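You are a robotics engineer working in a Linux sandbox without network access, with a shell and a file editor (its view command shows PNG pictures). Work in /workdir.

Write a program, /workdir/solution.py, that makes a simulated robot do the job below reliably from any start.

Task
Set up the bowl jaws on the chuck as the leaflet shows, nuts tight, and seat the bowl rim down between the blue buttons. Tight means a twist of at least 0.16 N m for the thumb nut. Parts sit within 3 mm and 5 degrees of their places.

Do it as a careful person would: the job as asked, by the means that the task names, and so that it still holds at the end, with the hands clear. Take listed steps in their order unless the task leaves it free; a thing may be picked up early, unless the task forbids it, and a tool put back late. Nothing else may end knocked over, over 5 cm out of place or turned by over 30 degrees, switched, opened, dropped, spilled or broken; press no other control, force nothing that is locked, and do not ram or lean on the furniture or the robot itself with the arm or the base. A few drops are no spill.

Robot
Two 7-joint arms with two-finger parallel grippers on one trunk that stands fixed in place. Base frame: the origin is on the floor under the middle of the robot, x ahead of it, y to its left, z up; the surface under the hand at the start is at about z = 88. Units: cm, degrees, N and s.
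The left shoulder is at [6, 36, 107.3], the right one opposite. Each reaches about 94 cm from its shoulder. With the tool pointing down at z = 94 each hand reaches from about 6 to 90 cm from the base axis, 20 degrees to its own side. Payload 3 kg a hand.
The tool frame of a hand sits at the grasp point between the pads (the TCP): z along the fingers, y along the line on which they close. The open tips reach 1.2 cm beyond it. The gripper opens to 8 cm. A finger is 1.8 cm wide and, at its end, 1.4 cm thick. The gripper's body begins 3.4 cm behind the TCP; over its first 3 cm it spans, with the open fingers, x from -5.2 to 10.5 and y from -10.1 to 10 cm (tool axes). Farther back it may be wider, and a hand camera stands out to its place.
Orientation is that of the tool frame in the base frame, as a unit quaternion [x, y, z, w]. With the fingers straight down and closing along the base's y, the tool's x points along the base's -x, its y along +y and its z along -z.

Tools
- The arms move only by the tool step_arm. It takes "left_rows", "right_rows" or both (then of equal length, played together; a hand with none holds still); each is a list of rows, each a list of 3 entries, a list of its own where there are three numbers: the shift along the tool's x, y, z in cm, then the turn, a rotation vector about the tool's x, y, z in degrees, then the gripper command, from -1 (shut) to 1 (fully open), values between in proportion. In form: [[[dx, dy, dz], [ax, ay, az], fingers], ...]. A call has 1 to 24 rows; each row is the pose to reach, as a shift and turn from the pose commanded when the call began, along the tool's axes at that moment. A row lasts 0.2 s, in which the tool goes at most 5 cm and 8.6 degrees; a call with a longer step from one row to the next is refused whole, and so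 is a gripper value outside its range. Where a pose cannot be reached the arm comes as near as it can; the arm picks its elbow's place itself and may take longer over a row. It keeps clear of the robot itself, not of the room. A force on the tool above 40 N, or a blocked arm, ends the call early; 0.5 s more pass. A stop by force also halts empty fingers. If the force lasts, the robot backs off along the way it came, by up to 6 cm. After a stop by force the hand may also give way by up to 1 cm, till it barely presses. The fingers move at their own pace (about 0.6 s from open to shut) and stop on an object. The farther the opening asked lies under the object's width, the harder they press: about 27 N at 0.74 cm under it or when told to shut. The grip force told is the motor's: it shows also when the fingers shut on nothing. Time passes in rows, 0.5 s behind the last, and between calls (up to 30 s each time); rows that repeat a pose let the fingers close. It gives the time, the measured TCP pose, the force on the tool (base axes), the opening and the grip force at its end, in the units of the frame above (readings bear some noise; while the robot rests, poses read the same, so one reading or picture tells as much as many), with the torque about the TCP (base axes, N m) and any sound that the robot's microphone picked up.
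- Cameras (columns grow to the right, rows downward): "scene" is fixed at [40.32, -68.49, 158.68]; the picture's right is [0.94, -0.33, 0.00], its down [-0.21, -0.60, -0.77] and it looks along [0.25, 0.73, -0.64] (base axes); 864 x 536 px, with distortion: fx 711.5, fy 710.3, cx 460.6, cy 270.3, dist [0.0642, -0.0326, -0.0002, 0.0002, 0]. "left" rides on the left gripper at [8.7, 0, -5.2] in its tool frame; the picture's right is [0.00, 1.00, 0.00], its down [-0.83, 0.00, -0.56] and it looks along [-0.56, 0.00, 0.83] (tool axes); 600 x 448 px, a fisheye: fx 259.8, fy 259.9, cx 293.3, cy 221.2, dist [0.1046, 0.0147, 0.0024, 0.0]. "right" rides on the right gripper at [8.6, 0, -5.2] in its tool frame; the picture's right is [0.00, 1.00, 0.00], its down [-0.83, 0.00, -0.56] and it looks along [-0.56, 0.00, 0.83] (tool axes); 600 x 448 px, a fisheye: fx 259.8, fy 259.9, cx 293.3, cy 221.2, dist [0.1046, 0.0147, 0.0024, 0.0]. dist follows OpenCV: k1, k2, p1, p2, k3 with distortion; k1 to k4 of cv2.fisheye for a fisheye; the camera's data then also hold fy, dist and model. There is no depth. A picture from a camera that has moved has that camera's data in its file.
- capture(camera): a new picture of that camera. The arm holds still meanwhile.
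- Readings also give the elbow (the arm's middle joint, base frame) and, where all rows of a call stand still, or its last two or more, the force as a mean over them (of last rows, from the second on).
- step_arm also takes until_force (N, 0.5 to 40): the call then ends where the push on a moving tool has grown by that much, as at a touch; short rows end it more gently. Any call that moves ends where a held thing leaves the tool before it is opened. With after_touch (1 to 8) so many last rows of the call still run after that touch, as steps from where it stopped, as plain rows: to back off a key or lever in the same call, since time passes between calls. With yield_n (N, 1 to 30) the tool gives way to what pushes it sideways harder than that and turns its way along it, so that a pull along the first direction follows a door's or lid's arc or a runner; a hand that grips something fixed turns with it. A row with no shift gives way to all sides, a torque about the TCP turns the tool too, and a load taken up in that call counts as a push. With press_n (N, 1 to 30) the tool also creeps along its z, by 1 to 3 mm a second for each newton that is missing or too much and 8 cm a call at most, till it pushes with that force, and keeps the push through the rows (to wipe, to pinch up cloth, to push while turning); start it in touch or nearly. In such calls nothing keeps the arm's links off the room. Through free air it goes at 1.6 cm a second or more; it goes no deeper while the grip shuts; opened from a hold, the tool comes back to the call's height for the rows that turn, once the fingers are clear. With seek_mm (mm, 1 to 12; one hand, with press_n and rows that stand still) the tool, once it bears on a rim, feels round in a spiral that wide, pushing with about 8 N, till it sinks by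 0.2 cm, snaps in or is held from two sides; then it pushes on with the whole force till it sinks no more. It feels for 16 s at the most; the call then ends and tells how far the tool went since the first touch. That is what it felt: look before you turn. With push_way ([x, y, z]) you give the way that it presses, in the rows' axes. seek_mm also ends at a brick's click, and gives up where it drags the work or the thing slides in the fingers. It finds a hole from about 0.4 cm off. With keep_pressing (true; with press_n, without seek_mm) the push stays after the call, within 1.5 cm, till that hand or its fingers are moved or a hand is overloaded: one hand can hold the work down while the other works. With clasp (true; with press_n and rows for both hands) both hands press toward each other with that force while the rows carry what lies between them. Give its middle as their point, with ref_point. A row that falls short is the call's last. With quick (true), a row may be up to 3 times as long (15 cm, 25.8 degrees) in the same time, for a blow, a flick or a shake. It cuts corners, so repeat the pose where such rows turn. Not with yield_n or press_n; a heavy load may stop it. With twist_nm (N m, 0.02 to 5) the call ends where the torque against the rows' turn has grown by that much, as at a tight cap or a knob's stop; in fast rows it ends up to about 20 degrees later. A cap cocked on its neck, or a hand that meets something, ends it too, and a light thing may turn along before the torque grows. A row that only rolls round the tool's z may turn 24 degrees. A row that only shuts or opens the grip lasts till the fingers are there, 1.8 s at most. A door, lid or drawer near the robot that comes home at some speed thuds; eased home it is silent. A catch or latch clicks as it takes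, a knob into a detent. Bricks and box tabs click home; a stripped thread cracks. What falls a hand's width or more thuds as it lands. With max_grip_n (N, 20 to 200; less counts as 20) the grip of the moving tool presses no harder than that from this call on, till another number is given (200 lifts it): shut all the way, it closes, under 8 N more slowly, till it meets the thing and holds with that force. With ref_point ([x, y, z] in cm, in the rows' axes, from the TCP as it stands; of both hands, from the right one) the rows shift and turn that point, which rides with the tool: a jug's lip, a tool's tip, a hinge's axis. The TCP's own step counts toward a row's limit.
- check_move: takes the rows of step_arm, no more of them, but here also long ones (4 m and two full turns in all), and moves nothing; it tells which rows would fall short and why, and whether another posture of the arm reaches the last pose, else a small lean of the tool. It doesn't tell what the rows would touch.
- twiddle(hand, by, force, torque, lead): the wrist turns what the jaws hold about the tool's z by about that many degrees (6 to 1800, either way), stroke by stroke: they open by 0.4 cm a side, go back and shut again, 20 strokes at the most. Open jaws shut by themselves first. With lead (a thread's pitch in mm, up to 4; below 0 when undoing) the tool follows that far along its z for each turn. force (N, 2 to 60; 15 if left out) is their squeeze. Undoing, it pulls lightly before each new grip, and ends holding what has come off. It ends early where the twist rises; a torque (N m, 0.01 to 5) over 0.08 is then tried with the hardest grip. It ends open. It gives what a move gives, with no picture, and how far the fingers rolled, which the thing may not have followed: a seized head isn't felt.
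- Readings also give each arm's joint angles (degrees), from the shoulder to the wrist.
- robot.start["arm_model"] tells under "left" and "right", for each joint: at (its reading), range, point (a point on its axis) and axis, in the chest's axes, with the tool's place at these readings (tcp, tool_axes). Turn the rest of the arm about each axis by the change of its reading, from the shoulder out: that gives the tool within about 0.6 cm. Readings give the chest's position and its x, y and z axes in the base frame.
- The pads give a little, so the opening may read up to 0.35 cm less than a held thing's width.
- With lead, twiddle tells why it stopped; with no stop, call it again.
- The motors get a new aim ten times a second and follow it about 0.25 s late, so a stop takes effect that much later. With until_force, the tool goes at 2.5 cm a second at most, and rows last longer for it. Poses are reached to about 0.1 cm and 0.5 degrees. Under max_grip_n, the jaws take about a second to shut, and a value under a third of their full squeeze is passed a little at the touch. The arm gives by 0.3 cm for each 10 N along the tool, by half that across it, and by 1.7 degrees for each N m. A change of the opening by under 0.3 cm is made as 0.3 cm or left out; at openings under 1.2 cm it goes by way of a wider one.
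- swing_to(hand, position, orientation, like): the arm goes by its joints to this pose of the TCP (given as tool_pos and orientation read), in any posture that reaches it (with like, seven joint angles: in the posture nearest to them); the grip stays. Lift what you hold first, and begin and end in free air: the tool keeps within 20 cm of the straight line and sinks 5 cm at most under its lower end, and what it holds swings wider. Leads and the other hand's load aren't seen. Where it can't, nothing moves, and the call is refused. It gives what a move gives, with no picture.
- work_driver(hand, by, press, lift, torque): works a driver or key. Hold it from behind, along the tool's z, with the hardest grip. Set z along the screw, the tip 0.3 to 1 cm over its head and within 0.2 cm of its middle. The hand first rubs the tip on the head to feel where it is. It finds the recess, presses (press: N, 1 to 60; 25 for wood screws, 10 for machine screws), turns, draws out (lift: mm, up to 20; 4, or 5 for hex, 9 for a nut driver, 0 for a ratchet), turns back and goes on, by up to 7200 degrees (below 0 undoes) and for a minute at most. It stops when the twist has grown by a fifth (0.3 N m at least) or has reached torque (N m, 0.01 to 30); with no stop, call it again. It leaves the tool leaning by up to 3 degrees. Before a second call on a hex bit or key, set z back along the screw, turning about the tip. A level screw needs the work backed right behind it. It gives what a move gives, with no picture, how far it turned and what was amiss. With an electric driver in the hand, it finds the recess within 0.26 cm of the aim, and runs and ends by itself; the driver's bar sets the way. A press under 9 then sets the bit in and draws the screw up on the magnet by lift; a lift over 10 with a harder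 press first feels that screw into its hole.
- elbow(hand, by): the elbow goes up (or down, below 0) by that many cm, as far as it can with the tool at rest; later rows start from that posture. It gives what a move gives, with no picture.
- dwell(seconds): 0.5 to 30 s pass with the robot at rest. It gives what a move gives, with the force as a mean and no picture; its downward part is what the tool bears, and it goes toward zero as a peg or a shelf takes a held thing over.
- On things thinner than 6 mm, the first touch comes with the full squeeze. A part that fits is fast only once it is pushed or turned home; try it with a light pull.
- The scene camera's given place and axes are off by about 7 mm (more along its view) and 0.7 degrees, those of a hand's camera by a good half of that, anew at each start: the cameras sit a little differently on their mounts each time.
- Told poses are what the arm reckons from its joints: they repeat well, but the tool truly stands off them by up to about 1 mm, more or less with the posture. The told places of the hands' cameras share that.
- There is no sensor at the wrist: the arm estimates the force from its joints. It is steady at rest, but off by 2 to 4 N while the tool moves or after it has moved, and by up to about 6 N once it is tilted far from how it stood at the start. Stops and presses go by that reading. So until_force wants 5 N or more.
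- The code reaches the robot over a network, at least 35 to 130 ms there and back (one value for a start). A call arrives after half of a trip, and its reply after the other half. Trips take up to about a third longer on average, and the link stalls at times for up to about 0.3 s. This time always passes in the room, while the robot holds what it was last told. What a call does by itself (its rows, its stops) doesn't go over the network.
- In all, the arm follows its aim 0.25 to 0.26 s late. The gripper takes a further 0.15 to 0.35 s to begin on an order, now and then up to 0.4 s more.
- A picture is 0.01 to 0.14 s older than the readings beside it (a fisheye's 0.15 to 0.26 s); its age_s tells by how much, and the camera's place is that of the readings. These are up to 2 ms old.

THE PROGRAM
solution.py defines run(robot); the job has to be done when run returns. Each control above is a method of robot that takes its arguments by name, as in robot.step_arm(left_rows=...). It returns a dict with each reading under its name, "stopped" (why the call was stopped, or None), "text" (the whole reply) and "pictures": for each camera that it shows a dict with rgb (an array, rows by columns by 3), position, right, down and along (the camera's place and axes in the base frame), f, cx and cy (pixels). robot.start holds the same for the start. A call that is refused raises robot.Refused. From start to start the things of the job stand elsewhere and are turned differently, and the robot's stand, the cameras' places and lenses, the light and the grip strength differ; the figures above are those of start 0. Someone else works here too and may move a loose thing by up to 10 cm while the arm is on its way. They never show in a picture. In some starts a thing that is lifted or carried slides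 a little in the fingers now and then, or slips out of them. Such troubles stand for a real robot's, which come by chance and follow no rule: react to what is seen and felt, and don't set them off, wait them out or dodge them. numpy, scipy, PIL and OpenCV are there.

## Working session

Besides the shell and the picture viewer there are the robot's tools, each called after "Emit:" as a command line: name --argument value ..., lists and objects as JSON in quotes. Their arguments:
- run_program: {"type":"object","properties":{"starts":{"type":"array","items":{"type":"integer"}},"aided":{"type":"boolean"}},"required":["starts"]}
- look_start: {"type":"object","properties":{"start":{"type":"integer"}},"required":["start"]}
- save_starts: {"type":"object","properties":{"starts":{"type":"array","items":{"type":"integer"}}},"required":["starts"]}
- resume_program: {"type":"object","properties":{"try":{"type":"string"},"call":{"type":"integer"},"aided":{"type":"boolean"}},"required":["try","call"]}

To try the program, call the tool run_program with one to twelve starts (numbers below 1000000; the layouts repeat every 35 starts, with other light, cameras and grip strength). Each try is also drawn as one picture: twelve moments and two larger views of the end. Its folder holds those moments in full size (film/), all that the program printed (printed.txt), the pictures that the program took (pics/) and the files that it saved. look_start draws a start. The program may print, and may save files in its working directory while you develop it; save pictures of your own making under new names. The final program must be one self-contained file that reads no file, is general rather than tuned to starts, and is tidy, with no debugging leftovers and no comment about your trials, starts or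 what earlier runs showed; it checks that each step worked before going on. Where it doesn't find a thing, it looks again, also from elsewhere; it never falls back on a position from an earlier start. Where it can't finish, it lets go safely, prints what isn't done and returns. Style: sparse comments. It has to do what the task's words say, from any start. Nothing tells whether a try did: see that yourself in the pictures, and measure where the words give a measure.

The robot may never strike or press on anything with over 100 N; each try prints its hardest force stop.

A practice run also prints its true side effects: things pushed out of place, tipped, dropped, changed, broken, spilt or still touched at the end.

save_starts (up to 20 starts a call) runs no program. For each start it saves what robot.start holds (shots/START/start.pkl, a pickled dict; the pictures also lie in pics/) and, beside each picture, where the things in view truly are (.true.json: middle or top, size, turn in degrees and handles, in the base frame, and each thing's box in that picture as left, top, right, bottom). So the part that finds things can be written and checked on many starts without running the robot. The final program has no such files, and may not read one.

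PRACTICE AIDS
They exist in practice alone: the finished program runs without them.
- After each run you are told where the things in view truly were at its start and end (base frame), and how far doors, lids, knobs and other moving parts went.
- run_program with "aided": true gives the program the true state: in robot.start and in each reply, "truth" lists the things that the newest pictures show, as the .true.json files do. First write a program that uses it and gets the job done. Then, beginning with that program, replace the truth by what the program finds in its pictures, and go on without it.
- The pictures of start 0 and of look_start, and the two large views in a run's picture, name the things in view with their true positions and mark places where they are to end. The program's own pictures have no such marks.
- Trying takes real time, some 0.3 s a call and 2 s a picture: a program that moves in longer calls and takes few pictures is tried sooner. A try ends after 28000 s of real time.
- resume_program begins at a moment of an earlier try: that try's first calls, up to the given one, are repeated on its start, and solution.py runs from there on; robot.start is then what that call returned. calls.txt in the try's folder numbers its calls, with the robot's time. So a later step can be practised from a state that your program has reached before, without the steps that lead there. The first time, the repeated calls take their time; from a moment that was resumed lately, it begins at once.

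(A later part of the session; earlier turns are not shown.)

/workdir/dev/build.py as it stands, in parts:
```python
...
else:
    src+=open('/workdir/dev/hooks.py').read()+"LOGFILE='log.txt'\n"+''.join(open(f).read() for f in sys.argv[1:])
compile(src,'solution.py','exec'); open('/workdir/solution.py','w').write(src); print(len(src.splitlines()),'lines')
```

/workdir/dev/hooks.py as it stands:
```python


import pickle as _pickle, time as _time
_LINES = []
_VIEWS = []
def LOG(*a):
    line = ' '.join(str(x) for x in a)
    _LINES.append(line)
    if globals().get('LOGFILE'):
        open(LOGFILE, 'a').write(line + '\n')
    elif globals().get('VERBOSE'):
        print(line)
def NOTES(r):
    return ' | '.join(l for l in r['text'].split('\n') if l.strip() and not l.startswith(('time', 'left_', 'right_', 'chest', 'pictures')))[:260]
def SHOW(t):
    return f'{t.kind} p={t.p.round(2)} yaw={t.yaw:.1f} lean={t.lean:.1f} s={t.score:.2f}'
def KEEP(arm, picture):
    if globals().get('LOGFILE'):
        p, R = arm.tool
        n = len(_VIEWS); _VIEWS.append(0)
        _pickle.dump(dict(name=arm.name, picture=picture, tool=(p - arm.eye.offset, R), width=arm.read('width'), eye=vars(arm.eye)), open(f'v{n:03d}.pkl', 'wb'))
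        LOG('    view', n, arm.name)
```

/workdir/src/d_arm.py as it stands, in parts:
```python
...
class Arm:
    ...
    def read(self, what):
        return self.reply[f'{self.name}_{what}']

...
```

```bash
cd /workdir && cat > dev/lg.sh <<'E'
# usage: lg.sh dir  -> compact log without plain moves
grep -vE "^    view|^    [lr] [0-9.]+ [0-9]+ .*\{\} .* w [0-9.]+ $|found" runs/$1/log.txt | sed -E "s/'push_way': \[[^]]*\]//; s/  +/ /g" | cut -c1-${2:-190}
E
sh dev/lg.sh 019_start0 175 | head -36; echo ...; tail -32 runs/019_start0/log.txt | sed -E "s/'push_way': \[[^]]*\]//; s/  +/ /g" | cut -c1-250
```

```text
 l 3.4 11 [ 38. 46. 120. 0. 0. 0.] {} err [-0.02 0.06 0.03] [ 0.1 -0.2 -0.2] F [0.1, 0.7, 0.3] w 8.0 left joints allow a turn about the tool's z of: [260.0, -200.0]
 r 5.3 7 [ 67.86 -20.07 110. 0. 0. 0. ] {} err [ 0.03 -0.01 -0.05] [0. 0. 0.1] F [0.0, 0.0, -0.3] w 8.0 right joints allow a turn about the tool's z of: [100.0, -230.0]
 r 7.3 7 [ 67.86 -20.07 97. 0. 0. 0. ] {} err [0.05 0.05 0.01] [0. 0. 0.1] F [-1.4, 3.7, -0.5] w 8.0 right joints allow a turn about the tool's z of: [110.0, -250.0]
 r 12.2 21 [ 67.86 -20.07 97. 130. 0. 0. ] {} err [ 0.01 0.01 -0.08] [-0. -0.1 -0.1] F [-2.5, 2.0, -2.1] w 8.0 right joints allow a turn about the tool's z of: [240.0, -120.0]
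 r 14.2 7 [ 67.86 -20.07 110. 130. 0. 0. ] {} err [ 0.01 0.02 -0.02] [-0. -0.1 0.1] F [-1.3, 1.2, -1.0] w 8.0 right joints allow a turn about the tool's z of: [230.0, -100.0]
 r 17.0 11 [ 66.66 6.39 106. 100. 0. 0. ] {} err [ 0.01 0.05 -0.03] [-0.2 -0.1 0. ] F [-1.7, 1.9, -1.2] w 8.0 right joints allow a turn about the tool's z of: [190.0, -160.0]
 r 21.9 21 [ 66.66 6.39 106. -40. 0. 0. ] {} err [ 0.03 0.02 -0.02] [-0.3 -0. -0.1] F [-0.2, 1.4, -0.1] w 8.0 right joints allow a turn about the tool's z of: [50.0, -300.0]
calibration -1 448 [-0.19 0.16 0.58 -0.25 0.63 -0.23]
 chuck p=[70.55 9.99 88. ] yaw=0.1 lean=0.0 s=0.50
 r 30.4 19 [ 38. -46. 120. 0. 0. 0.] {} err [ 0. -0.06 -0.05] [-0.1 -0.1 0.1] F [-2.9, 2.2, -2.0] w 8.0 right joints allow a turn about the tool's z of: [200.0, -260.0]
 l 33.5 13 [ 67.86 39.93 110. -0. 0. 0. ] {} err [0. 0.02 0.05] [-0. -0.1 -0.2] F [0.8, 0.1, 1.0] w 8.0 left joints allow a turn about the tool's z of: [210.0, -120.0]
 l 35.5 7 [67.86 39.93 97. -0. 0. 0. ] {} err [-0.02 0.05 0.01] [-0. -0.1 -0.2] F [0.1, 1.0, 0.4] w 8.0 left joints allow a turn about the tool's z of: [210.0, -130.0]
 l 40.4 21 [ 67.86 39.93 97. -130. 0. 0. ] {} err [0. 0.08 0.01] [ 0.2 0.2 -0.1] F [-1.0, 0.3, 1.6] w 8.0 left joints allow a turn about the tool's z of: [80.0, -260.0]
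 l 42.4 7 [ 67.86 39.93 110. -130. 0. 0. ] {} err [-0.05 0.08 0.03] [ 0.2 0.2 -0.1] F [0.1, 0.8, 0.3] w 8.0 left joints allow a turn about the tool's z of: [80.0, -250.0]
 l 45.2 11 [ 68.86 11.93 106. -100. 0. 0. ] {} err [-0.06 0.05 -0.03] [-0.2 0. -0.1] F [-1.0, 1.0, 0.5] w 8.0 left joints allow a turn about the tool's z of: [140.0, -200.0]
 l 50.0 21 [ 68.86 11.93 106. 40. 0. 0. ] {} err [-0.06 0.04 0.01] [0. 0. 0.2] F [0.4, -0.3, 0.3] w 8.0 left joints allow a turn about the tool's z of: [280.0, -60.0]
calibration 1 1296 [ 0.23 -0.06 -0.43 0.09 0.06 0.2 ]
 chuck p=[70.67 10. 88. ] yaw=-0.1 lean=0.0 s=0.50
leaflet p=[88.13 3.68 88. ] yaw=-0.8 lean=0.0 s=0.44
FETCH jaw p=[61.81 36.07 88. ] yaw=-79.1 lean=0.0 s=0.47 1 [ 62.6 31.8 90.2 -79.1 0. 0. ] to [74.97 10. 98.3 ]
 l 62.3 19 [ 62.62 31.84 104.65 -79.12 0. 0. ] {} err [-0.08 -0. -0.01] [-0.1 0.1 -0.2] F [0.9, 1.3, 1.7] w 3.1 left joints allow a turn about the tool's z of: [130.0, -190.0]
 l 64.6 9 [ 62.62 31.84 93.45 -79.12 0. 0. ] {} err [-0.03 0.01 0.05] [-0.1 0.1 -0.3] F [-0.4, 0.0, 0.7] w 3.1 left joints allow a turn about the tool's z of: [140.0, -200.0]
 before grip jaw p=[61.84 36.12 88. ] yaw=-79.2 lean=0.0 s=0.44 [0.03 0.05 0. ]
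 l 67.5 11 [ 62.65 31.89 90.25 -79.19 0. 0. ] {'until_force': 12} err [-0.01 0.03 -0.09] [-0.1 0.1 0.1] F [-1.2, 0.7, 0.7] w 3.1 left joints allow a turn about the tool's z of
 l 68.6 1 [ 62.65 31.89 90.25 -79.19 0. 0. ] {} err [-0.01 0.03 -0.08] [-0.1 0.1 0.1] F [-1.9, 0.8, 0.9] w 2.0 left joints allow a turn about the tool's z of: [140.0, -230.0]
 l 70.4 6 [ 62.65 31.89 93.45 -79.19 0. 0. ] {} err [-0.02 0.02 -0.03] [ 0.1 -0.1 0.1] F [1.0, -0.2, -1.7] w 2.0 left joints allow a turn about the tool's z of: [140.0, -200.0
 l 73.1 11 [ 62.62 31.84 104.65 -79.12 0. 0. ] {} err [ 0.02 -0. -0.02] [ 0.1 -0.2 0.2] F [0.3, 0.2, -1.6] w 2.0 left joints allow a turn about the tool's z of: [130.0, -190.0
 l 76.7 15 [ 7.4940e+01 9.9900e+00 1.0458e+02 -1.8000e-01 7.0000e-02 0.0000e+00] {} err [-0.04 -0.05 -0.07] [ 0.1 -0.1 0.3] F [-0.2, 1.8, -1.2] w 2.0 left joints allow a turn 
 l 77.8 3 [ 7.4940e+01 9.9900e+00 1.0347e+02 -1.8000e-01 7.0000e-02 0.0000e+00] {} err [-0.06 -0.02 -0.06] [ 0.1 -0.1 0.3] F [-0.1, 2.4, -1.1] w 2.0 left joints allow a turn a
 in hand [-0.01 0.02 -0.02] tilt -0.0 0.47 0.47
 l 79.9 6 [ 7.4930e+01 9.9700e+00 1.0285e+02 -6.0000e-02 7.0000e-02 0.0000e+00] {'until_force': 12} err [-0. -0.02 -0.02] [ 0.1 0. -0.1] F [-1.1, 0.9, -1.8] w 2.0 left joints 
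 l 84.0 18 [ 7.4930e+01 9.9700e+00 1.0285e+02 -6.0000e-02 7.0000e-02 0.0000e+00] {'press_n': 9, } err [-0.08 0.02 -2.95] [0.1 0.3 0.1] F [-3.1, 0.3, 0.8] w 2.0 left joints all
 l 89.4 24 [ 7.485e+01 9.990e+00 9.990e+01 -6.000e-02 7.000e-02 0.000e+00] {'press_n': 9, } err [ 0.11 0.02 -0.84] [-0.1 -0.5 -0.5] F [-4.1, 1.0, 6.5] w 2.0 left joints allow 
 depth 0.01
 l 91.5 1 [ 7.496e+01 1.001e+01 9.906e+01 -6.000e-02 7.000e-02 0.000e+00] {} err [ 0.02 -0.02 -0.09] [0.1 0.3 0.3] F [-1.7, 0.9, 7.5] w 3.1 left joints allow a turn about the 
 l 93.6 8 [ 7.4960e+01 1.0010e+01 1.0347e+02 -6.0000e-02 7.0000e-02 0.0000e+00] {} err [ 0.01 0.01 -0.47] [0. 0.4 0.3] F [-0.4, 0.1, -0.5] w 3.1 left joints allow a turn about
...
 r 228.9 24 [ 69.68 2.09 103.83 32.49 0. -168.08] {} err [-0.08 0.1 0. ] [-0.4 0.2 0.1] F [-1.6, 2.9, -1.9] w 2.12 right joints allow a turn about the tool's z of: [300.0, -40.0] | stops so far: 1, the hardest at 40 N
 r 230.5 5 [ 70.66 5.7 103.83 32.82 0. -190. ] {} err [-0.19 0.04 -0.14] [-0.3 0.1 -0.1] F [-0.3, 2.9, -1.0] w 2.12 right joints allow a turn about the tool's z of: [320.0, -20.0] | stops so far: 1, the hardest at 40 N
 r 231.6 3 [ 70.66 5.7 102.87 32.82 0. -190. ] {} err [-0.16 0.06 -0.11] [-0.3 0.1 0. ] F [-1.8, 1.8, -2.0] w 2.12 right joints allow a turn about the tool's z of: [320.0, -20.0] | stops so far: 1, the hardest at 40 N
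 view 30 right
 in hand [-0.11 -0.02 0.02] tilt -0.9 0.85 0.85
 r 233.5 6 [ 70.75 5.76 102.14 32.82 0. -190. ] {'until_force': 12} err [-0. 0.07 -0.03] [ 0.1 -0.1 0. ] F [-1.7, 0.0, -0.7] w 2.12 right joints allow a turn about the tool's z of: [320.0, -20.0] | stops so far: 1, the hardest at 40 N
 r 236.1 10 [ 70.75 5.76 102.14 32.82 0. -190. ] {'press_n': 8, } err [-0. -0.06 -1.23] [ 0.1 -0.1 0. ] F [-6.3, -2.4, 7.1] w 2.12 right joints allow a turn about the tool's z of: [320.0, -20.0] | stops so far: 1, the hardest at 40 N
 r 241.0 22 [ 70.58 5.59 100.91 32.82 0. -14. ] {'press_n': 8, } err [ 0.13 0.08 -0.11] [ 0.2 -0.3 -0.2] F [-1.9, 1.0, 6.8] w 2.12 right joints allow a turn about the tool's z of: [140.0, -200.0] | stops so far: 1, the hardest at 40 N
 depth -0.09
 r 242.7 1 [ 70.71 5.67 100.8 32.82 0. -14. ] {} err [-0.08 0.01 -0.58] [ 0. 0.3 -0.2] F [-1.1, 2.9, -0.9] w 3.23 right joints allow a turn about the tool's z of: [140.0, -200.0] | stops so far: 1, the hardest at 40 N
 r 245.3 10 [ 70.66 5.7 100.89 32.82 0. -190. ] {} err [-0.12 -0. -0.6 ] [ 0.1 -0.5 -0.1] F [-0.9, 1.0, -2.4] w 3.23 right joints allow a turn about the tool's z of: [320.0, -30.0] | stops so far: 1, the hardest at 40 N
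 r 246.9 1 [ 70.66 5.7 100.89 32.82 0. -190. ] {} err [-0.07 -0.13 -0.51] [-0. -0.5 0.1] F [1.1, 0.7, -1.0] w 2.15 right joints allow a turn about the tool's z of: [320.0, -30.0] | stops so far: 1, the hardest at 40 N
 r 252.5 15 [ 70.66 5.7 100.89 32.82 0. 100. ] {'twist_nm': 0.25} err [ 0.02 0.06 -0.58] [ 0.3 -0. 0.4] F [3.8, 5.8, 0.5] w 2.0 right joints allow a turn about the tool's z of: [30.0, -320.0] | stops so far: 1, the hardest at 40 N
 r 254.0 1 [ 70.66 5.7 100.89 32.82 0. 100. ] {} err [ 0.02 0.07 -0.58] [ 0.3 -0. 0.6] F [-2.9, 2.4, -0.2] w 3.3 right joints allow a turn about the tool's z of: [30.0, -320.0] | stops so far: 1, the hardest at 40 N
 r 257.6 15 [ 70.66 5.7 100.81 32.82 0. -190. ] {} err [-0.07 -0.03 -0.52] [ 0.1 -0.6 -0.1] F [-2.0, 2.3, -0.6] w 3.3 right joints allow a turn about the tool's z of: [320.0, -30.0] | stops so far: 1, the hardest at 40 N
 r 259.2 1 [ 70.66 5.7 100.81 32.82 0. -190. ] {} err [-0.02 -0.1 -0.52] [ 0.2 -0.5 0.1] F [-1.5, -1.3, -1.6] w 2.15 right joints allow a turn about the tool's z of: [320.0, -30.0] | stops so far: 1, the hardest at 40 N
 r 262.8 15 [ 70.66 5.7 100.81 32.82 0. 100. ] {'twist_nm': 0.25} err [-0.01 0.17 -0.59] [0.3 0.3 0.4] F [5.4, 9.2, -1.3] w 2.0 right joints allow a turn about the tool's z of: [30.0, -320.0] | stops so far: 1, the hardest at 40 N
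 r 264.2 1 [ 70.66 5.7 100.81 32.82 0. 100. ] {} err [-0.01 0.18 -0.59] [0.3 0.3 0.5] F [-0.9, 3.6, -0.8] w 3.3 right joints allow a turn about the tool's z of: [30.0, -320.0] | stops so far: 1, the hardest at 40 N
 r 267.7 15 [ 70.66 5.7 100.73 32.82 0. -190. ] {} err [-0.12 -0.01 -0.55] [-0.1 -0.3 -0.1] F [0.8, 1.7, 1.2] w 3.3 right joints allow a turn about the tool's z of: [320.0, -30.0] | stops so far: 1, the hardest at 40 N
 r 269.4 1 [ 70.66 5.7 100.73 32.82 0. -190. ] {} err [-0.02 -0.09 -0.55] [-0.1 -0.3 0.1] F [0.1, 0.2, -0.3] w 2.15 right joints allow a turn about the tool's z of: [320.0, -30.0] | stops so far: 1, the hardest at 40 N
 r 273.2 15 [ 70.66 5.7 100.73 32.82 0. 100. ] {'twist_nm': 0.25} err [-0.01 0.14 -0.59] [0.3 0.1 0.4] F [2.7, 4.9, -0.8] w 2.0 right joints allow a turn about the tool's z of: [30.0, -320.0] | stops so far: 1, the hardest at 40 N
 r 274.7 1 [ 70.66 5.7 100.73 32.82 0. 100. ] {} err [-0.02 0.15 -0.58] [0.3 0.1 0.5] F [-1.9, 0.9, -0.7] w 3.3 right joints allow a turn about the tool's z of: [30.0, -320.0] | stops so far: 1, the hardest at 40 N
 r 278.2 15 [ 70.66 5.7 100.65 32.82 0. -190. ] {} err [-0.04 -0.01 -0.5 ] [-0.2 -0.4 0.1] F [-1.2, 2.1, -0.8] w 3.3 right joints allow a turn about the tool's z of: [320.0, -30.0] | stops so far: 1, the hardest at 40 N
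 r 280.1 1 [ 70.66 5.7 100.65 32.82 0. -190. ] {} err [-0.02 -0.09 -0.52] [-0. -0.6 -0.1] F [-0.7, -2.3, -1.2] w 2.15 right joints allow a turn about the tool's z of: [320.0, -30.0] | stops so far: 1, the hardest at 40 N
 r 284.1 15 [ 70.66 5.7 100.65 32.82 0. 100. ] {'twist_nm': 0.25} err [ 0.01 0.1 -0.54] [0.3 0.1 0.4] F [8.7, 5.1, -1.4] w 2.0 right joints allow a turn about the tool's z of: [30.0, -320.0] | stops so far: 1, the hardest at 40 N
 r 285.7 1 [ 70.66 5.7 100.65 32.82 0. 100. ] {} err [ 0.01 0.1 -0.54] [0.4 0.2 0.4] F [-0.4, 2.1, -2.7] w 3.3 right joints allow a turn about the tool's z of: [30.0, -320.0] | stops so far: 1, the hardest at 40 N
 r 289.2 15 [ 70.66 5.7 100.57 32.82 0. -190. ] {} err [-0.17 0.02 -0.47] [-0. -0.3 -0.3] F [-2.0, 0.4, -0.5] w 3.33 right joints allow a turn about the tool's z of: [320.0, -30.0] | stops so far: 1, the hardest at 40 N
 r 291.3 1 [ 70.66 5.7 100.57 32.82 0. -190. ] {} err [-0.03 -0.09 -0.45] [ 0. -0.1 -0.1] F [2.8, 2.7, 0.7] w 2.15 right joints allow a turn about the tool's z of: [320.0, -30.0] | stops so far: 1, the hardest at 40 N
 r 296.4 15 [ 70.66 5.7 100.57 32.82 0. 100. ] {'twist_nm': 0.25} err [ 0. 0.13 -0.45] [0.1 0.2 0.2] F [8.3, 7.3, 0.6] w 2.0 right joints allow a turn about the tool's z of: [30.0, -320.0] | stops so far: 1, the hardest at 40 N
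 r 298.0 1 [ 70.66 5.7 100.57 32.82 0. 100. ] {} err [ 0. 0.14 -0.46] [0.1 0.2 0.4] F [-0.3, 1.8, -0.9] w 3.3 right joints allow a turn about the tool's z of: [30.0, -320.0] | stops so far: 1, the hardest at 40 N
 r 301.1 15 [ 70.66 5.7 100.49 32.82 0. -190. ] {} err [ 1.17 -0.53 -0.35] [-0.3 1.4 56.7] F [-2.5, 2.8, -1.3] w 3.3 right joints allow a turn about the tool's z of: [260.0, -80.0] | stops so far: 2, the hardest at 62 N | stopped in row 13 (right han
MISHAP stopped in row 13 (right hand): the force on the tool passed its limit at 62 N (the readings are from after the stop); the commanded pose is now the measured one
```

```bash
cd /workdir && python - <<'E'
s=open('dev/hooks.py').read()
s=s.replace("('time', 'left_', 'right_', 'chest', 'pictures')","('time', 'left_', 'right_', 'chest', 'pictures', 'left joints', 'right joints', 'stops so far')").replace("_LINES = []","np.set_printoptions(suppress=True, linewidth=200)\n_LINES = []")
open('dev/hooks.py','w').write(s)
E
cat > dev/lg.sh <<'E'
# usage: lg.sh dir width -> compact log without plain moves
sed -E "s/'push_way': \[[^]]*\]//; s/(left|right) joints allow[^]]*\]( \| )?//; s/stops so far[^|]*(\| )?//; s/ +$//" runs/$1/log.txt | grep -vE "^    view|^    [lr] [0-9.]+ [0-9]+ .*\{\} .* w [0-9.]+$|^  found" | sed -E "s/  +/ /g" | cut -c1-${2:-190}
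E
grep -n -m1 -B3 -A3 "stops so far" runs/019_start0/log.txt | sed -E "s/'push_way': \[[^]]*\]//; s/(left|right) joints allow[^]]*\]//; s/  +/ /g" | cut -c1-260; sh dev/lg.sh 019_start0 | grep -E "hand|grip|depth|sits|FETCH" | cut -c1-130| tail -22; echo; sh dev/lg.sh 019_start11 200 | grep -vE "until_force|twist_nm.*w [0-9.]+$|press_n" | sed -n '5,200p' | grep -vE "^(FETCH jaw)" | cut -c1-150 | sed -n '22,75p'
```

```text
111- l 157.2 6 [ 70.68 5.61 102.96 -90.32 -1.8 0. ] {'until_force': 12} err [-0.01 0.04 -0.02] [ 0.3 0. -0.2] F [0.5, -0.6, -1.6] w 2.0 
112- l 161.3 18 [ 70.68 5.61 102.96 -90.32 -1.8 0. ] {'press_n': 9, } err [-0. 0.04 -3.84] [-0. -0.3 -0.2] F [-2.6, 1.8, 8.0] w 2.0 
113- depth -0.04
114: l 163.2 1 [ 70.68 5.65 99.12 -90.32 -1.8 0. ] {} err [ 0.01 0. -0.14] [ 0.1 0.1 -0.2] F [-0.1, 1.4, 1.0] w 3.1 | stops so far: 1, the hardest at 40 N | stopped in row 1 (left hand): the force on the tool passed its limit at 40 N (the readings are from aft
115- l 165.4 8 [ 70.69 5.65 103.58 -90.32 -1.8 0. ] {} err [ 0.02 0.08 -0.04] [ 0.1 0.1 -0.2] F [-0.2, 0.5, 1.2] w 3.1 | stops so far: 1, the hardest at 40 N
116- view 23 left
117- sits jaw p=[70.75 10.02 96.8 ] yaw=-90.9 lean=0.4 s=0.46 [ 0.02 0.02 -0.08]
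 sits jaw p=[70.68 9.98 96.91] yaw=90.1 lean=0.2 s=0.42 [-0.01 -0.03 0.02]
FETCH jaw p=[81.75 37.51 88. ] yaw=92.8 lean=0.0 s=0.45 1 [81.5 41.8 90.2 92.8 0. 0. ] to [70.66 5.7 98.3 ]
 before grip jaw p=[81.68 37.42 88. ] yaw=92.5 lean=0.0 s=0.42 [-0.07 -0.09 0. ]
 in hand [ 0.09 -0.03 -0.02] tilt -1.7 0.45 0.45
 depth -0.04
 l 163.2 1 [ 70.68 5.65 99.12 -90.32 -1.8 0. ] {} err [ 0.01 0. -0.14] [ 0.1 0.1 -0.2] F [-0.1, 1.4, 1.0] w 3.1 stopped in row 1 (
 sits jaw p=[70.75 10.02 96.8 ] yaw=-90.9 lean=0.4 s=0.46 [ 0.02 0.02 -0.08]
FETCH jaw p=[82.16 37.67 88. ] yaw=-90.2 lean=0.0 s=0.45 1 [ 82.1 33.4 90.2 -90.2 0. 0. ] to [66.37 10.01 98.3 ]
 before grip jaw p=[82.15 37.84 88. ] yaw=-90.1 lean=0.0 s=0.42 [-0.01 0.17 0. ]
 in hand [-0.12 -0.01 -0.07] tilt -0.1 0.54 0.54
 depth 0.04
 sits jaw p=[70.69 9.99 96.94] yaw=179.8 lean=0.2 s=0.51 [ 0.01 -0. 0.03]
 sits jaw p=[70.7 10.05 96.82] yaw=-0.5 lean=0.4 s=0.49 [ 0.02 0.02 -0.05]
 sits jaw p=[70.71 10.05 96.83] yaw=90.1 lean=0.4 s=0.46 [ 0.02 0.04 -0.05]
 sits jaw p=[70.7 10. 96.81] yaw=-90.5 lean=0.4 s=0.47 [-0.01 0. -0.07]
 sits jaw p=[70.65 9.99 96.81] yaw=179.5 lean=0.3 s=0.48 [-0.02 0.01 -0.07]
FETCH nut p=[ 62.17 -25.59 88. ] yaw=0.0 lean=0.0 s=0.72 -1 [ 62.2 -25.6 89.4 30. 0. 0. ] to [70.66 5.7 99.5 ]
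 before grip nut p=[ 62.18 -25.58 88. ] yaw=0.0 lean=0.0 s=0.90 [0.01 0.01 0. ]
 in hand [-0.11 -0.02 0.02] tilt -0.9 0.85 0.85
 depth -0.09
 r 301.1 15 [ 70.66 5.7 100.49 32.82 0. -190. ] {} err [ 1.17 -0.53 -0.35] [-0.3 1.4 56.7] F [-2.5, 2.8, -1.3] w 3.3 stopped in ro
MISHAP stopped in row 13 (right hand): the force on the tool passed its limit at 62 N (the readings are from after the stop); the 

 sits jaw p=[75.56 -4.98 96.92] yaw=-89.3 lean=0.4 s=0.47 [-0.03 0.04 -0.01]
 sits jaw p=[75.6 -5.06 96.85] yaw=179.9 lean=0.4 s=0.44 [-0.02 0. -0.05]
 sits jaw p=[75.6 -5.02 96.85] yaw=90.2 lean=0.3 s=0.46 [-0.04 0.01 -0.04]
FETCH nut p=[ 65.79 -45.09 88. ] yaw=0.0 lean=0.0 s=0.89 -1 [ 65.8 -45.1 89.4 10. 0. 0. ] to [79.93 -5.02 99.5 ]
 before grip nut p=[ 65.78 -45.05 88. ] yaw=0.0 lean=0.0 s=0.87 [-0.02 0.04 0. ]
 in hand [-0.1 0.07 0.04] tilt -1.5 0.89 0.89
 depth -0.16
 r 339.6 15 [ 79.85 -5.05 100.71 22.73 -5. 100. ] {'twist_nm': 0.25} err [ 0.19 -0.09 -0.5 ] [ -0.9 -0.6 117.9] F [9.5, 2.2, -0.2] w 2.17 stopped in r
 r 368.5 15 [ 79.85 -5.05 100.71 22.73 -5. 100. ] {'twist_nm': 0.25} err [-0.14 0.08 0.01] [ 0. 0.2 -52.3] F [-1.9, -2.2, -0.8] w 2.0 stopped in row 1
 twiddle 384.2 [ 79.83 -5.04 100.76] fingers rolled: 2.0 | strokes: 2 | stopped: the twist at the wrist rose to the torque asked for
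 sits nut p=[79.9 -4.99 98.9 ] yaw=0.0 lean=0.0 s=0.86 [-0.02 0.04 -0. ]
FETCH nut p=[ 76.77 -42.47 88. ] yaw=0.0 lean=0.0 s=0.87 -1 [ 76.8 -42.5 89.4 20. 0. 0. ] to [75.63 -9.33 99.5 ]
 before grip nut p=[ 76.78 -42.43 88. ] yaw=0.0 lean=0.0 s=0.89 [0.01 0.03 0. ]
 in hand [-0.04 0.06 -0. ] tilt 1.6 0.85 0.86
 depth 0.0
 r 505.2 15 [ 75.63 -9.33 100.45 20.96 0. 100. ] {'twist_nm': 0.25} err [ 0.07 -0.19 -0.33] [ 1.000e-01 -1.000e-01 1.696e+02] F [0.3, -1.9, 2.0] w 2.0
 twiddle 535.1 [ 75.57 -9.37 100.16] fingers rolled: 180.0 | strokes: 4
 r 540.3 15 [ 75.63 -9.33 100.45 20.96 0. 100. ] {'twist_nm': 0.25} err [ 0.07 -0.02 -0.08] [ 1.000e-01 -1.000e-01 1.324e+02] F [-0.6, -0.3, 2.5] w 2.
 twiddle 564.7 [ 75.58 -9.33 100.47] fingers rolled: 180.0 | strokes: 3
 twiddle 590.5 [ 75.6 -9.28 100.42] fingers rolled: 1.0 | strokes: 2 | stopped: the twist at the wrist rose to the torque asked for
 sits nut p=[75.59 -9.31 98.91] yaw=0.0 lean=0.0 s=0.83 [-0.04 0.02 0.01]
FETCH nut p=[ 77.64 -46.96 88. ] yaw=0.0 lean=0.0 s=0.91 -1 [ 77.6 -47. 89.4 10. 0. 0. ] to [75.62 -0.73 99.5 ]
 before grip nut p=[ 77.57 -46.91 88. ] yaw=0.0 lean=0.0 s=0.86 [-0.07 0.05 0. ]
 in hand [-0.1 0.07 0.02] tilt -2.6 0.93 0.93
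 depth -0.03
 r 697.3 15 [ 75.62 -0.73 100.45 26.87 0. -190. ] {} err [-1.31 0.18 -0.47] [-0.6 -2.4 52.7] F [-5.4, -1.2, 2.2] w 3.33 stopped in row 13 (right hand)
MISHAP stopped in row 13 (right hand): the force on the tool passed its limit at 52 N (the readings are from after the stop); the commanded pose is no
FETCH nut p=[ 81.57 -37.81 88. ] yaw=0.0 lean=0.0 s=0.88 -1 [ 81.6 -37.8 89.4 90. 0. 0. ] to [71.33 -5.04 99.5 ]
 before grip nut p=[ 81.51 -37.79 88. ] yaw=0.0 lean=0.0 s=0.92 [-0.07 0.02 0. ]
 in hand [-0.09 0.07 -0.07] tilt 1.7 0.85 0.85
 depth 0.07
 r 759.2 15 [ 71.33 -5.04 100.56 25.36 0. 100. ] {'twist_nm': 0.25} err [-0.41 0.25 -0.54] [ 0.4 -0.8 124.9] F [-9.8, -2.3, 1.4] w 2.35 stopped in row
 twiddle 828.3 [ 71.26 -5.04 100.46] fingers rolled: 55.0 | strokes: 2 | stopped: the twist at the wrist rose to the torque asked for
 sits nut p=[71.3 -5. 98.92] yaw=0.0 lean=0.0 s=0.85 [-0.02 0.04 0.02]
FETCH nut p=[75.09 -0.73 97.7 ] yaw=0.0 lean=0.0 s=0.56 -1 [75.1 -0.7 99.1 90. 0. 0. ] to [75.62 -0.73 99.5 ]
 before grip nut p=[75.54 -0.76 97.7 ] yaw=0.0 lean=0.0 s=0.30 [ 0.45 -0.04 0. ]
MISHAP a nut is not where it was
FETCH nut p=[75.57 -0.41 98.78] yaw=76.6 lean=90.0 s=0.63 -1 [75.7 0.2 99.1 76.6 0. 0. ] to None
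 before grip nut p=[75.72 -0.41 98.78] yaw=88.6 lean=90.0 s=0.57 [0.15 0. 0. ]
 r 864.2 6 [ 75.74 0.19 102.32 88.56 0. 0. ] {} err [-0.15 0.05 -3.27] [-0.4 0.4 0.1] F [0.4, -1.5, 2.6] w 2.0 stopped in row 5 (right hand): the forc
 in hand [ 0.21 0.03 -0.29] tilt 14.0 0.65 0.74
 r 867.9 7 [ 75.6 0.24 102.32 88.56 0. 0. ] {} err [-0.01 0.02 -3.26] [-0.3 0. -0.1] F [-3.9, -4.0, -3.0] w 2.0 stopped in row 3 (right hand): the for
 in hand [ 0.31 -0. -0.15] tilt 8.2 0.76 0.81
 r 872.4 7 [ 75.6 0.26 102.32 88.56 0. 0. ] {} err [-0.03 0.28 -0.9 ] [-1.1 0.2 0.5] F [3.7, 3.8, 2.8] w 0.0 stopped in row 6 (right hand): the force 
 r 872.9 4 [ 75.57 0.54 102.32 88.56 0. 0. ] {} err [ 0.04 -0.01 -0.64] [-0.8 0.2 0.5] F [-0.2, 0.1, 1.2] w 0.0 stopped in row 1 (right hand): the for
MISHAP stopped in row 1 (right hand): the force on the tool passed its limit at 40 N (the readings are from after the stop); the commanded pose is now
FETCH nut p=[75.69 -0.42 98.78] yaw=52.8 lean=90.0 s=0.76 1 [ 7.610e+01 1.000e-01 9.910e+01 -1.272e+02 0.000e+00 0.000e+00] to None
 before grip nut p=[75.55 -0.93 98.78] yaw=53.0 lean=90.0 s=0.34 [-0.14 -0.51 0. ]
MISHAP a nut is not where it was
FETCH nut p=[75.51 -1.92 98.78] yaw=106.4 lean=90.0 s=0.55 -1 [ 75.3 -1.3 99.1 106.4 0. 0. ] to None
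 before grip nut p=[75.84 -1.67 98.78] yaw=104.5 lean=90.0 s=0.32 [0.33 0.25 0. ]
MISHAP a nut is not where it was
FETCH nut p=[75.48 -0.24 98.78] yaw=93.4 lean=90.0 s=0.62 -1 [75.4 0.4 99.1 93.4 0. 0. ] to None
 before grip nut p=[75.57 -0.36 98.78] yaw=89.3 lean=90.0 s=0.51 [ 0.08 -0.12 0. ]
```

```bash
cd /workdir && wc src/*.py && cat src/a_shapes.py src/d_arm.py
```

```text
  194   995  7107 src/a_shapes.py
  145   899  7412 src/b_vision.py
   89   643  4862 src/c_find.py
  121   674  5747 src/d_arm.py
  139   949  7459 src/e_bench.py
  253  1743 13382 src/f_plan.py
  351  1697 15908 src/g_job.py
 1292  7600 61877 total
"""Fits four jaws, four thumb nuts, eight buttons and the bowl to the chuck, in the leaflet's order.

Lengths are in cm and angles in degrees. A hand pose is (x, y, z, yaw, tilt, roll): at yaw 0 the
camera is on the robot's side, and a positive tilt leans the fingers toward the camera.
"""
import contextlib
import copy
import itertools
from collections import namedtuple

import cv2
import numpy as np
from scipy.optimize import least_squares
from scipy.spatial import cKDTree
from scipy.spatial.transform import Rotation

TABLE = 88.0
RACK = TABLE + 1.5
SLIDE = TABLE + 8.9
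PLATE = SLIDE + 0.8
BOSS = SLIDE + 2.0
STUD_TIP = SLIDE + 3.5
STUD_R, HOLE_R, JAW_R = 4.3, 8.6, 11.4
COUNT = {'jaw': 4, 'nut': 4, 'button': 8, 'bowl': 1}
UP = np.array([0., 0., 1.])
norm = np.linalg.norm
rng = np.random.default_rng(0)


class Mishap(Exception):
    """A step failed and can be tried anew."""


class GiveUp(Exception):
    """The job cannot be finished."""


def turn(vector):
    return Rotation.from_rotvec(vector, degrees=True).as_matrix()


def spin_of(R):
    return Rotation.from_matrix(R).as_rotvec(degrees=True)


def polar(r, angle, z=0.):
    return np.array([r * np.cos(np.radians(angle)), r * np.sin(np.radians(angle)), z])


def bearing(v):
    return np.degrees(np.arctan2(v[1], v[0]))


def wrap(angle):
    return (angle + 180) % 360 - 180


def axes(pose):
    angles = np.asarray(pose, float)[..., 3:] + [0, 180, 0]
    return Rotation.from_euler('ZYZ', angles, degrees=True).as_matrix()


def shifted(pose, by):
    return np.r_[pose[:3] + by, pose[3:]]


# Shapes. An edge sample is a point, its tangent and the direction from which it can be seen.

def circle(r, z, n, at=(0, 0, 0), span=(0, 360)):
    angles = span[0] + (span[1] - span[0]) * (np.arange(n) + .5) / n
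    return np.array([np.r_[polar(r, a, z) + at, polar(1, a + 90), UP] for a in angles])


def prism(corners, low, high, step=.45):
    corners, out = np.array(corners, float)[:, :2], []
    for a, b in zip(corners, np.roll(corners, -1, 0)):
        n = max(1, round(norm(b - a) / step))
        t = np.r_[(b - a) / norm(b - a), 0]
        for k in (np.arange(n) + .5) / n:
            p = a + (b - a) * k
            out += [np.r_[p, high, t, UP], np.r_[p, low, t, np.cross(t, UP)]]
    return np.array(out)


def slab(corners, low, high, step=.6):
    outline = np.array(corners, np.float32)[:, :2].copy()
    grid = itertools.product(*(np.arange(a, b, step) for a, b in zip(outline.min(0), outline.max(0))))
    inside = [p for p in grid if cv2.pointPolygonTest(outline, (float(p[0]), float(p[1])), False) > 0]
    return np.vstack([prism(corners, low, high)[:, :3]] + [[*p, z] for p in inside for z in (low, high)])


def turned(profile, step, at=(0, 0, 0)):
    profile, out = np.array(profile, float), []
    for a, b in zip(profile, profile[1:]):
        for r, z in np.linspace(a, b, int(norm(b - a) / step) + 2)[:-1]:
            out.append(circle(r, z, int(2 * np.pi * r / step) + 1, at)[:, :3])
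    return np.vstack(out + [circle(*profile[-1], 8, at)[:, :3]])


def rectangle(x0, x1, half):
    return [(x0, -half), (x1, -half), (x1, half), (x0, half)]


def fourfold(samples):
    return np.vstack([(samples.reshape(-1, 3) @ turn(UP * a).T).reshape(samples.shape) for a in (0, 90, 180, 270)])


SECTOR = [(1.2, -.92)] + [polar(JAW_R, a)[:2] for a in np.linspace(-44, 44, 19)] + [(1.2, .92)]
RUNNER = prism(rectangle(1.2, 7.5, 1.1), 7.82, 8.74)
PROFILE = {
    'nut': [(1.0, 0), (1.08, .08), (1.08, 1.1), (1.0, 1.18)],
    'button': [(.8, 0), (.88, .08), (.88, 1.45), (.62, 1.85)],
    'bowl': [(7.6, 0), (7.66, .6), (7.62, 1.5), (7.42, 2.5), (7.03, 3.5), (6.23, 4.5), (5.15, 5.3), (3.9, 5.85)],
}
FOOT = [(2.5, 6.15), (2.5, 7.2), (0, 7.2)]
PEG = [(0, -.7), (.3, -.7), (.3, 0)]
RINGS = {kind: np.vstack([circle(r, z, 36)[:, :3] for r, z in p]) for kind, p in PROFILE.items()}
EDGES = {
    'jaw': np.vstack([prism(SECTOR, 0, .8), prism(rectangle(1.32, 5.46, 1.), .8, 2., .3)]
                     + [circle(.32, 2., 10, (x, 0, 0)) for x in (2.1, STUD_R)]
                     + [circle(.36, .77, 10, polar(r, a)) for r in (6.8, HOLE_R, 10.4) for a in (-22.5, 22.5)]),
    'chuck': fourfold(np.vstack([RUNNER[(RUNNER[:, 2] > 8.5) | (RUNNER[:, 0] > 5.7)],
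                                 circle(5.55, 8.55, 10, span=(18, 72))])),
    'nut': circle(.32, 1.15, 10),
    'button': np.zeros((0, 9)),
    'bowl': circle(2.48, 7.15, 48),
    'leaflet': np.array([[0, y, 0, 0, 1, 0, *UP] for y in range(-20, 21)]
                        + [[.5 * z, y, z, .5, 0, 1, *UP] for z in range(1, 26) for y in (-21, 21)]),
}
CLOUD = {
    'jaw': np.vstack([slab(SECTOR, 0, .8), slab(rectangle(1.3, 5.5, 1.), 1.4, 2.)]),
    'chuck': np.vstack([turned([(6.2, 0), (6.2, 1), (5.6, 1), (5.6, 8.7), (0, 8.7)], 1.), fourfold(np.vstack([
        slab(rectangle(1.2, 7.5, 1.1), 8., 8.9), turned([(.3, 8.9), (.3, 12.4)], .5, (STUD_R, 0, 0)),
        turned([(.3, 8.9), (.2, 10.4)], .5, (2.1, 0, 0))]))]),
    'nut': turned(PROFILE['nut'] + [(0, 1.2)], .5),
    'button': turned(PEG + PROFILE['button'] + [(0, 1.85)], .5),
    'bowl': turned(PROFILE['bowl'] + FOOT, .8),
    'rack': slab(rectangle(-4.6, 4.6, 9.5), .5, 1.5),
    'leaflet': np.array([[.5 * z, y, z] for z in np.arange(0, 29, 1.2) for y in np.linspace(-21.1, 21.1, 36)]),
}
MIDDLE = {'jaw': (STUD_R, 0, 1.4), 'nut': (0, 0, .6), 'button': (0, 0, .92), 'bowl': (0, 0, 3.6)}


class Thing:
    def __init__(self, kind, p, R=np.eye(3)):
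        self.kind, self.p, self.R = kind, np.array(p, float), R
        self.score, self.failures = 0., 0

    @property
    def middle(self):
        return self.carry(np.array(MIDDLE.get(self.kind, (0, 0, 0))))

    @property
    def yaw(self):
        return bearing(self.R[:, 0])

    @property
    def lean(self):
        return np.degrees(np.arccos(np.clip(self.R[2, 2], -1, 1)))

    @property
    def lying(self):
        return 45 < self.lean < 135

    @property
    def cloud(self):
        return self.carry(CLOUD[self.kind])

    def carry(self, points):
        return points @ self.R.T + self.p

    def mapped(self, p, R):
        other = copy.copy(self)
        other.p, other.R = p + R @ self.p, R @ self.R
        return other

    def held_by(self, p, R):
        return self.mapped(-R.T @ p, R.T)

    def nudged(self, shift, spin=(0, 0, 0)):
        R = turn(spin)
        return self.mapped(self.middle + shift - R @ self.middle, R)


def hand_boxes(width):
    """The hand as boxes in the tool frame, mirrored in y: fingers, body, side block, camera and wrist."""
    y = width / 2
    return np.array([
        [(-.9, y, -1), (.9, y + 1.4, 1.2)], [(-1.05, y + .2, -3.6), (1.05, y + 2.6, -.9)],
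        [(-2.05, -1, -5.2), (2.05, 10.3, -3.6)], [(-2.55, -1, -7.5), (2.55, 10.3, -5.2)],
        [(-3.15, -1, -15), (3.15, 10.3, -7.5)], [(-5.2, -1, -8.7), (-2.5, 1.6, -4.7)],
        [(8.6, -1, -5.8), (9.75, 1.3, -5.2)], [(7.8, -1, -6.4), (10.2, 1.3, -5.8)],
        [(7.1, -1, -8.9), (10.75, 1.3, -6.4)], [(5, -1, -9.4), (8, .5, -7.6)], [(2.5, -1, -10.3), (5.2, .5, -8.5)],
        [(-4.6, -1, -30), (4.6, 4.6, -10.7)]])


# Arms

def shoulder(side):
    return np.array([6, 36 * side, 107.3])


def easy_yaw(side, point, yaw):
    """The same direction, counted so that it lies in the wrist's range at that point."""
    middle = bearing(point[:3] - shoulder(side)) - 45 * side
    return middle + wrap(yaw - middle)


def reachable(side, poses, spare):
    """Whether the arm, elbow up, takes each pose with so much reach to spare; and its wrist's place."""
    poses = np.atleast_2d(poses)
    R = axes(poses)
    z = R[:, :, 2]
    flange = poses[:, :3] - 20.7 * z - shoulder(side)
    forearm = flange / norm(flange, axis=1, keepdims=True)
    for _ in range(6):
        out = forearm - (forearm * z).sum(1, keepdims=True) * z
        out /= norm(out, axis=1, keepdims=True) + 1e-9
        wrist = flange - 8.8 * out
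        far, heading = norm(wrist, axis=1), np.arctan2(wrist[:, 1], wrist[:, 0])
        bend = np.arccos(np.clip((39.28 ** 2 + far ** 2 - 32.66 ** 2) / (2 * 39.28 * far), -1, 1))
        pitch = np.arcsin(wrist[:, 2] / far) - bend - np.radians(12.1)
        forearm = np.c_[np.cos(pitch) * np.cos(heading), np.cos(pitch) * np.sin(heading), np.sin(pitch)]
    j6 = np.degrees(np.arccos((forearm * z).sum(1) * .999999))
    j5 = np.degrees(np.arccos((np.cross(out, z) * np.c_[-np.sin(heading), np.cos(heading), 0 * far]).sum(1) * .999999))
    rough = poses[:, 3] - poses[:, 5] - np.degrees(heading)
    exact = np.degrees(np.arctan2((R[:, :, 1] * -out).sum(1), (R[:, :, 0] * -out).sum(1)))
    j7 = side * (rough + wrap(exact - rough))
    fine = (far < 71.94 - spare) & (far > 26) & (j6 > 16) & (j6 < 168) & (j5 < 125) & (j7 > -201) & (j7 < 111)
    return fine, wrist + shoulder(side)


def between(a, b, step, angle):
    """Poses from a (left out) to b, at most so far apart."""
    d = np.array(b, float) - a
    R = axes(a + d * np.linspace(0, 1, 49)[:, None])
    spin = 48 * norm(spin_of(R[:-1].transpose(0, 2, 1) @ R[1:]), axis=1).max()
    n = max(1, int(np.ceil(max(norm(d[:3]) / step, spin / angle) - 1e-6)))
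    return a + d * np.arange(1, n + 1)[:, None] / n


class Arm:
    def __init__(self, robot, name):
        self.robot, self.name, self.side = robot, name, 1 if name == 'left' else -1
        self.eye, self.reply = Eye(), robot.start
        self.load = self.origin = self.way = None
        self.home = np.array([38., 46 * self.side, 120, 0, 0, 0])
        self.opening = min(8., self.read('width'))
        self.pose = np.zeros(6)
        self.resync()

    def read(self, what):
        return self.reply[f'{self.name}_{what}']

    @property
    def tool(self):
        return self.read('tool_pos') + self.eye.offset, Rotation.from_quat(self.read('orientation')).as_matrix()

    def resync(self):
        self.commanded = self.tool
        self.pose = np.r_[self.tool[0], self.pose[3:]]

    def play(self, poses, opening=None, **options):
        """Sends the poses as rows; returns why the arm was stopped, if it was."""
        self.opening = self.opening if opening is None else opening
        for i in range(0, len(poses), 24):
            part, (p, R) = np.array(poses[i:i + 24]), self.commanded
            rows = [[((q[:3] - p) @ R).tolist(), spin.tolist(), self.opening / 4 - 1]
                    for q, spin in zip(part, spin_of(R.T @ axes(part)))]
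            self.reply = self.robot.step_arm(**{f'{self.name}_rows': rows}, **options)
            LOG('   ', self.name[0], self.reply['time'], len(rows), part[-1].round(2), options, 'err', (self.tool[0] - part[-1][:3]).round(2), spin_of(axes(part[-1]).T @ self.tool[1]).round(1), 'F', self.read('wrist_force'), 'w', self.read('width'), NOTES(self.reply))  # dev
            self.pose, self.commanded = part[-1], (part[-1, :3], axes(part[-1]))
            if self.reply['stopped'] or 'press_n' in options:
                p, R = self.tool
                self.pose = part[np.argmin(norm(part[:, :3] - p, axis=1) + 10 * norm(axes(part) - R, axis=(1, 2)))]
                self.resync()
            if self.reply['stopped']:
                return self.reply['stopped']
        return None

    def follow(self, path, step=4.5, opening=None, **options):
        poses = [self.pose]
        for goal in np.array(path, float):
            if norm(goal - poses[-1]) > 1e-3:
                poses += [*between(poses[-1], goal, step, 7.8), goal]
        return self.play(poses[1:] + poses[-1:], opening, **options)

    def roll(self, to, angle=23.5, **options):
        count = max(1, int(np.ceil(abs(to - self.pose[5]) / angle)))
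        rolls = np.r_[np.linspace(self.pose[5], to, count + 1), to]
        return self.play([np.r_[self.pose[:5], roll] for roll in rolls], **options)

    def press(self, force, poses=None, **options):
        down = (-self.commanded[1][2]).tolist()
        return self.play([self.pose] * 8 if poses is None else poses, press_n=force, push_way=down, **options)

    def twiddle(self, **options):
        self.reply = self.robot.twiddle(hand=self.name, **options)
        LOG('    twiddle', self.reply['time'], self.tool[0].round(2), NOTES(self.reply))  # dev
        yaw, roll = self.pose[3], self.pose[5] + spin_of(axes(self.pose).T @ self.tool[1])[2]
        self.pose = np.r_[self.pose[:5], yaw - easy_yaw(self.side, self.pose, yaw - roll)]
        self.opening = self.read('width')
        self.resync()
        return self.reply['stopped']

    def fingers(self, opening, **options):
        return self.play([self.pose], opening, **options)

    def look(self):
        return self.view(self.robot.capture(camera=self.name)['pictures'][self.name])

    def view(self, picture):
        p, R = self.tool
        KEEP(self, picture)  # dev
        return View(picture, self.eye, (p - self.eye.offset, R), self.read('width'))
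```

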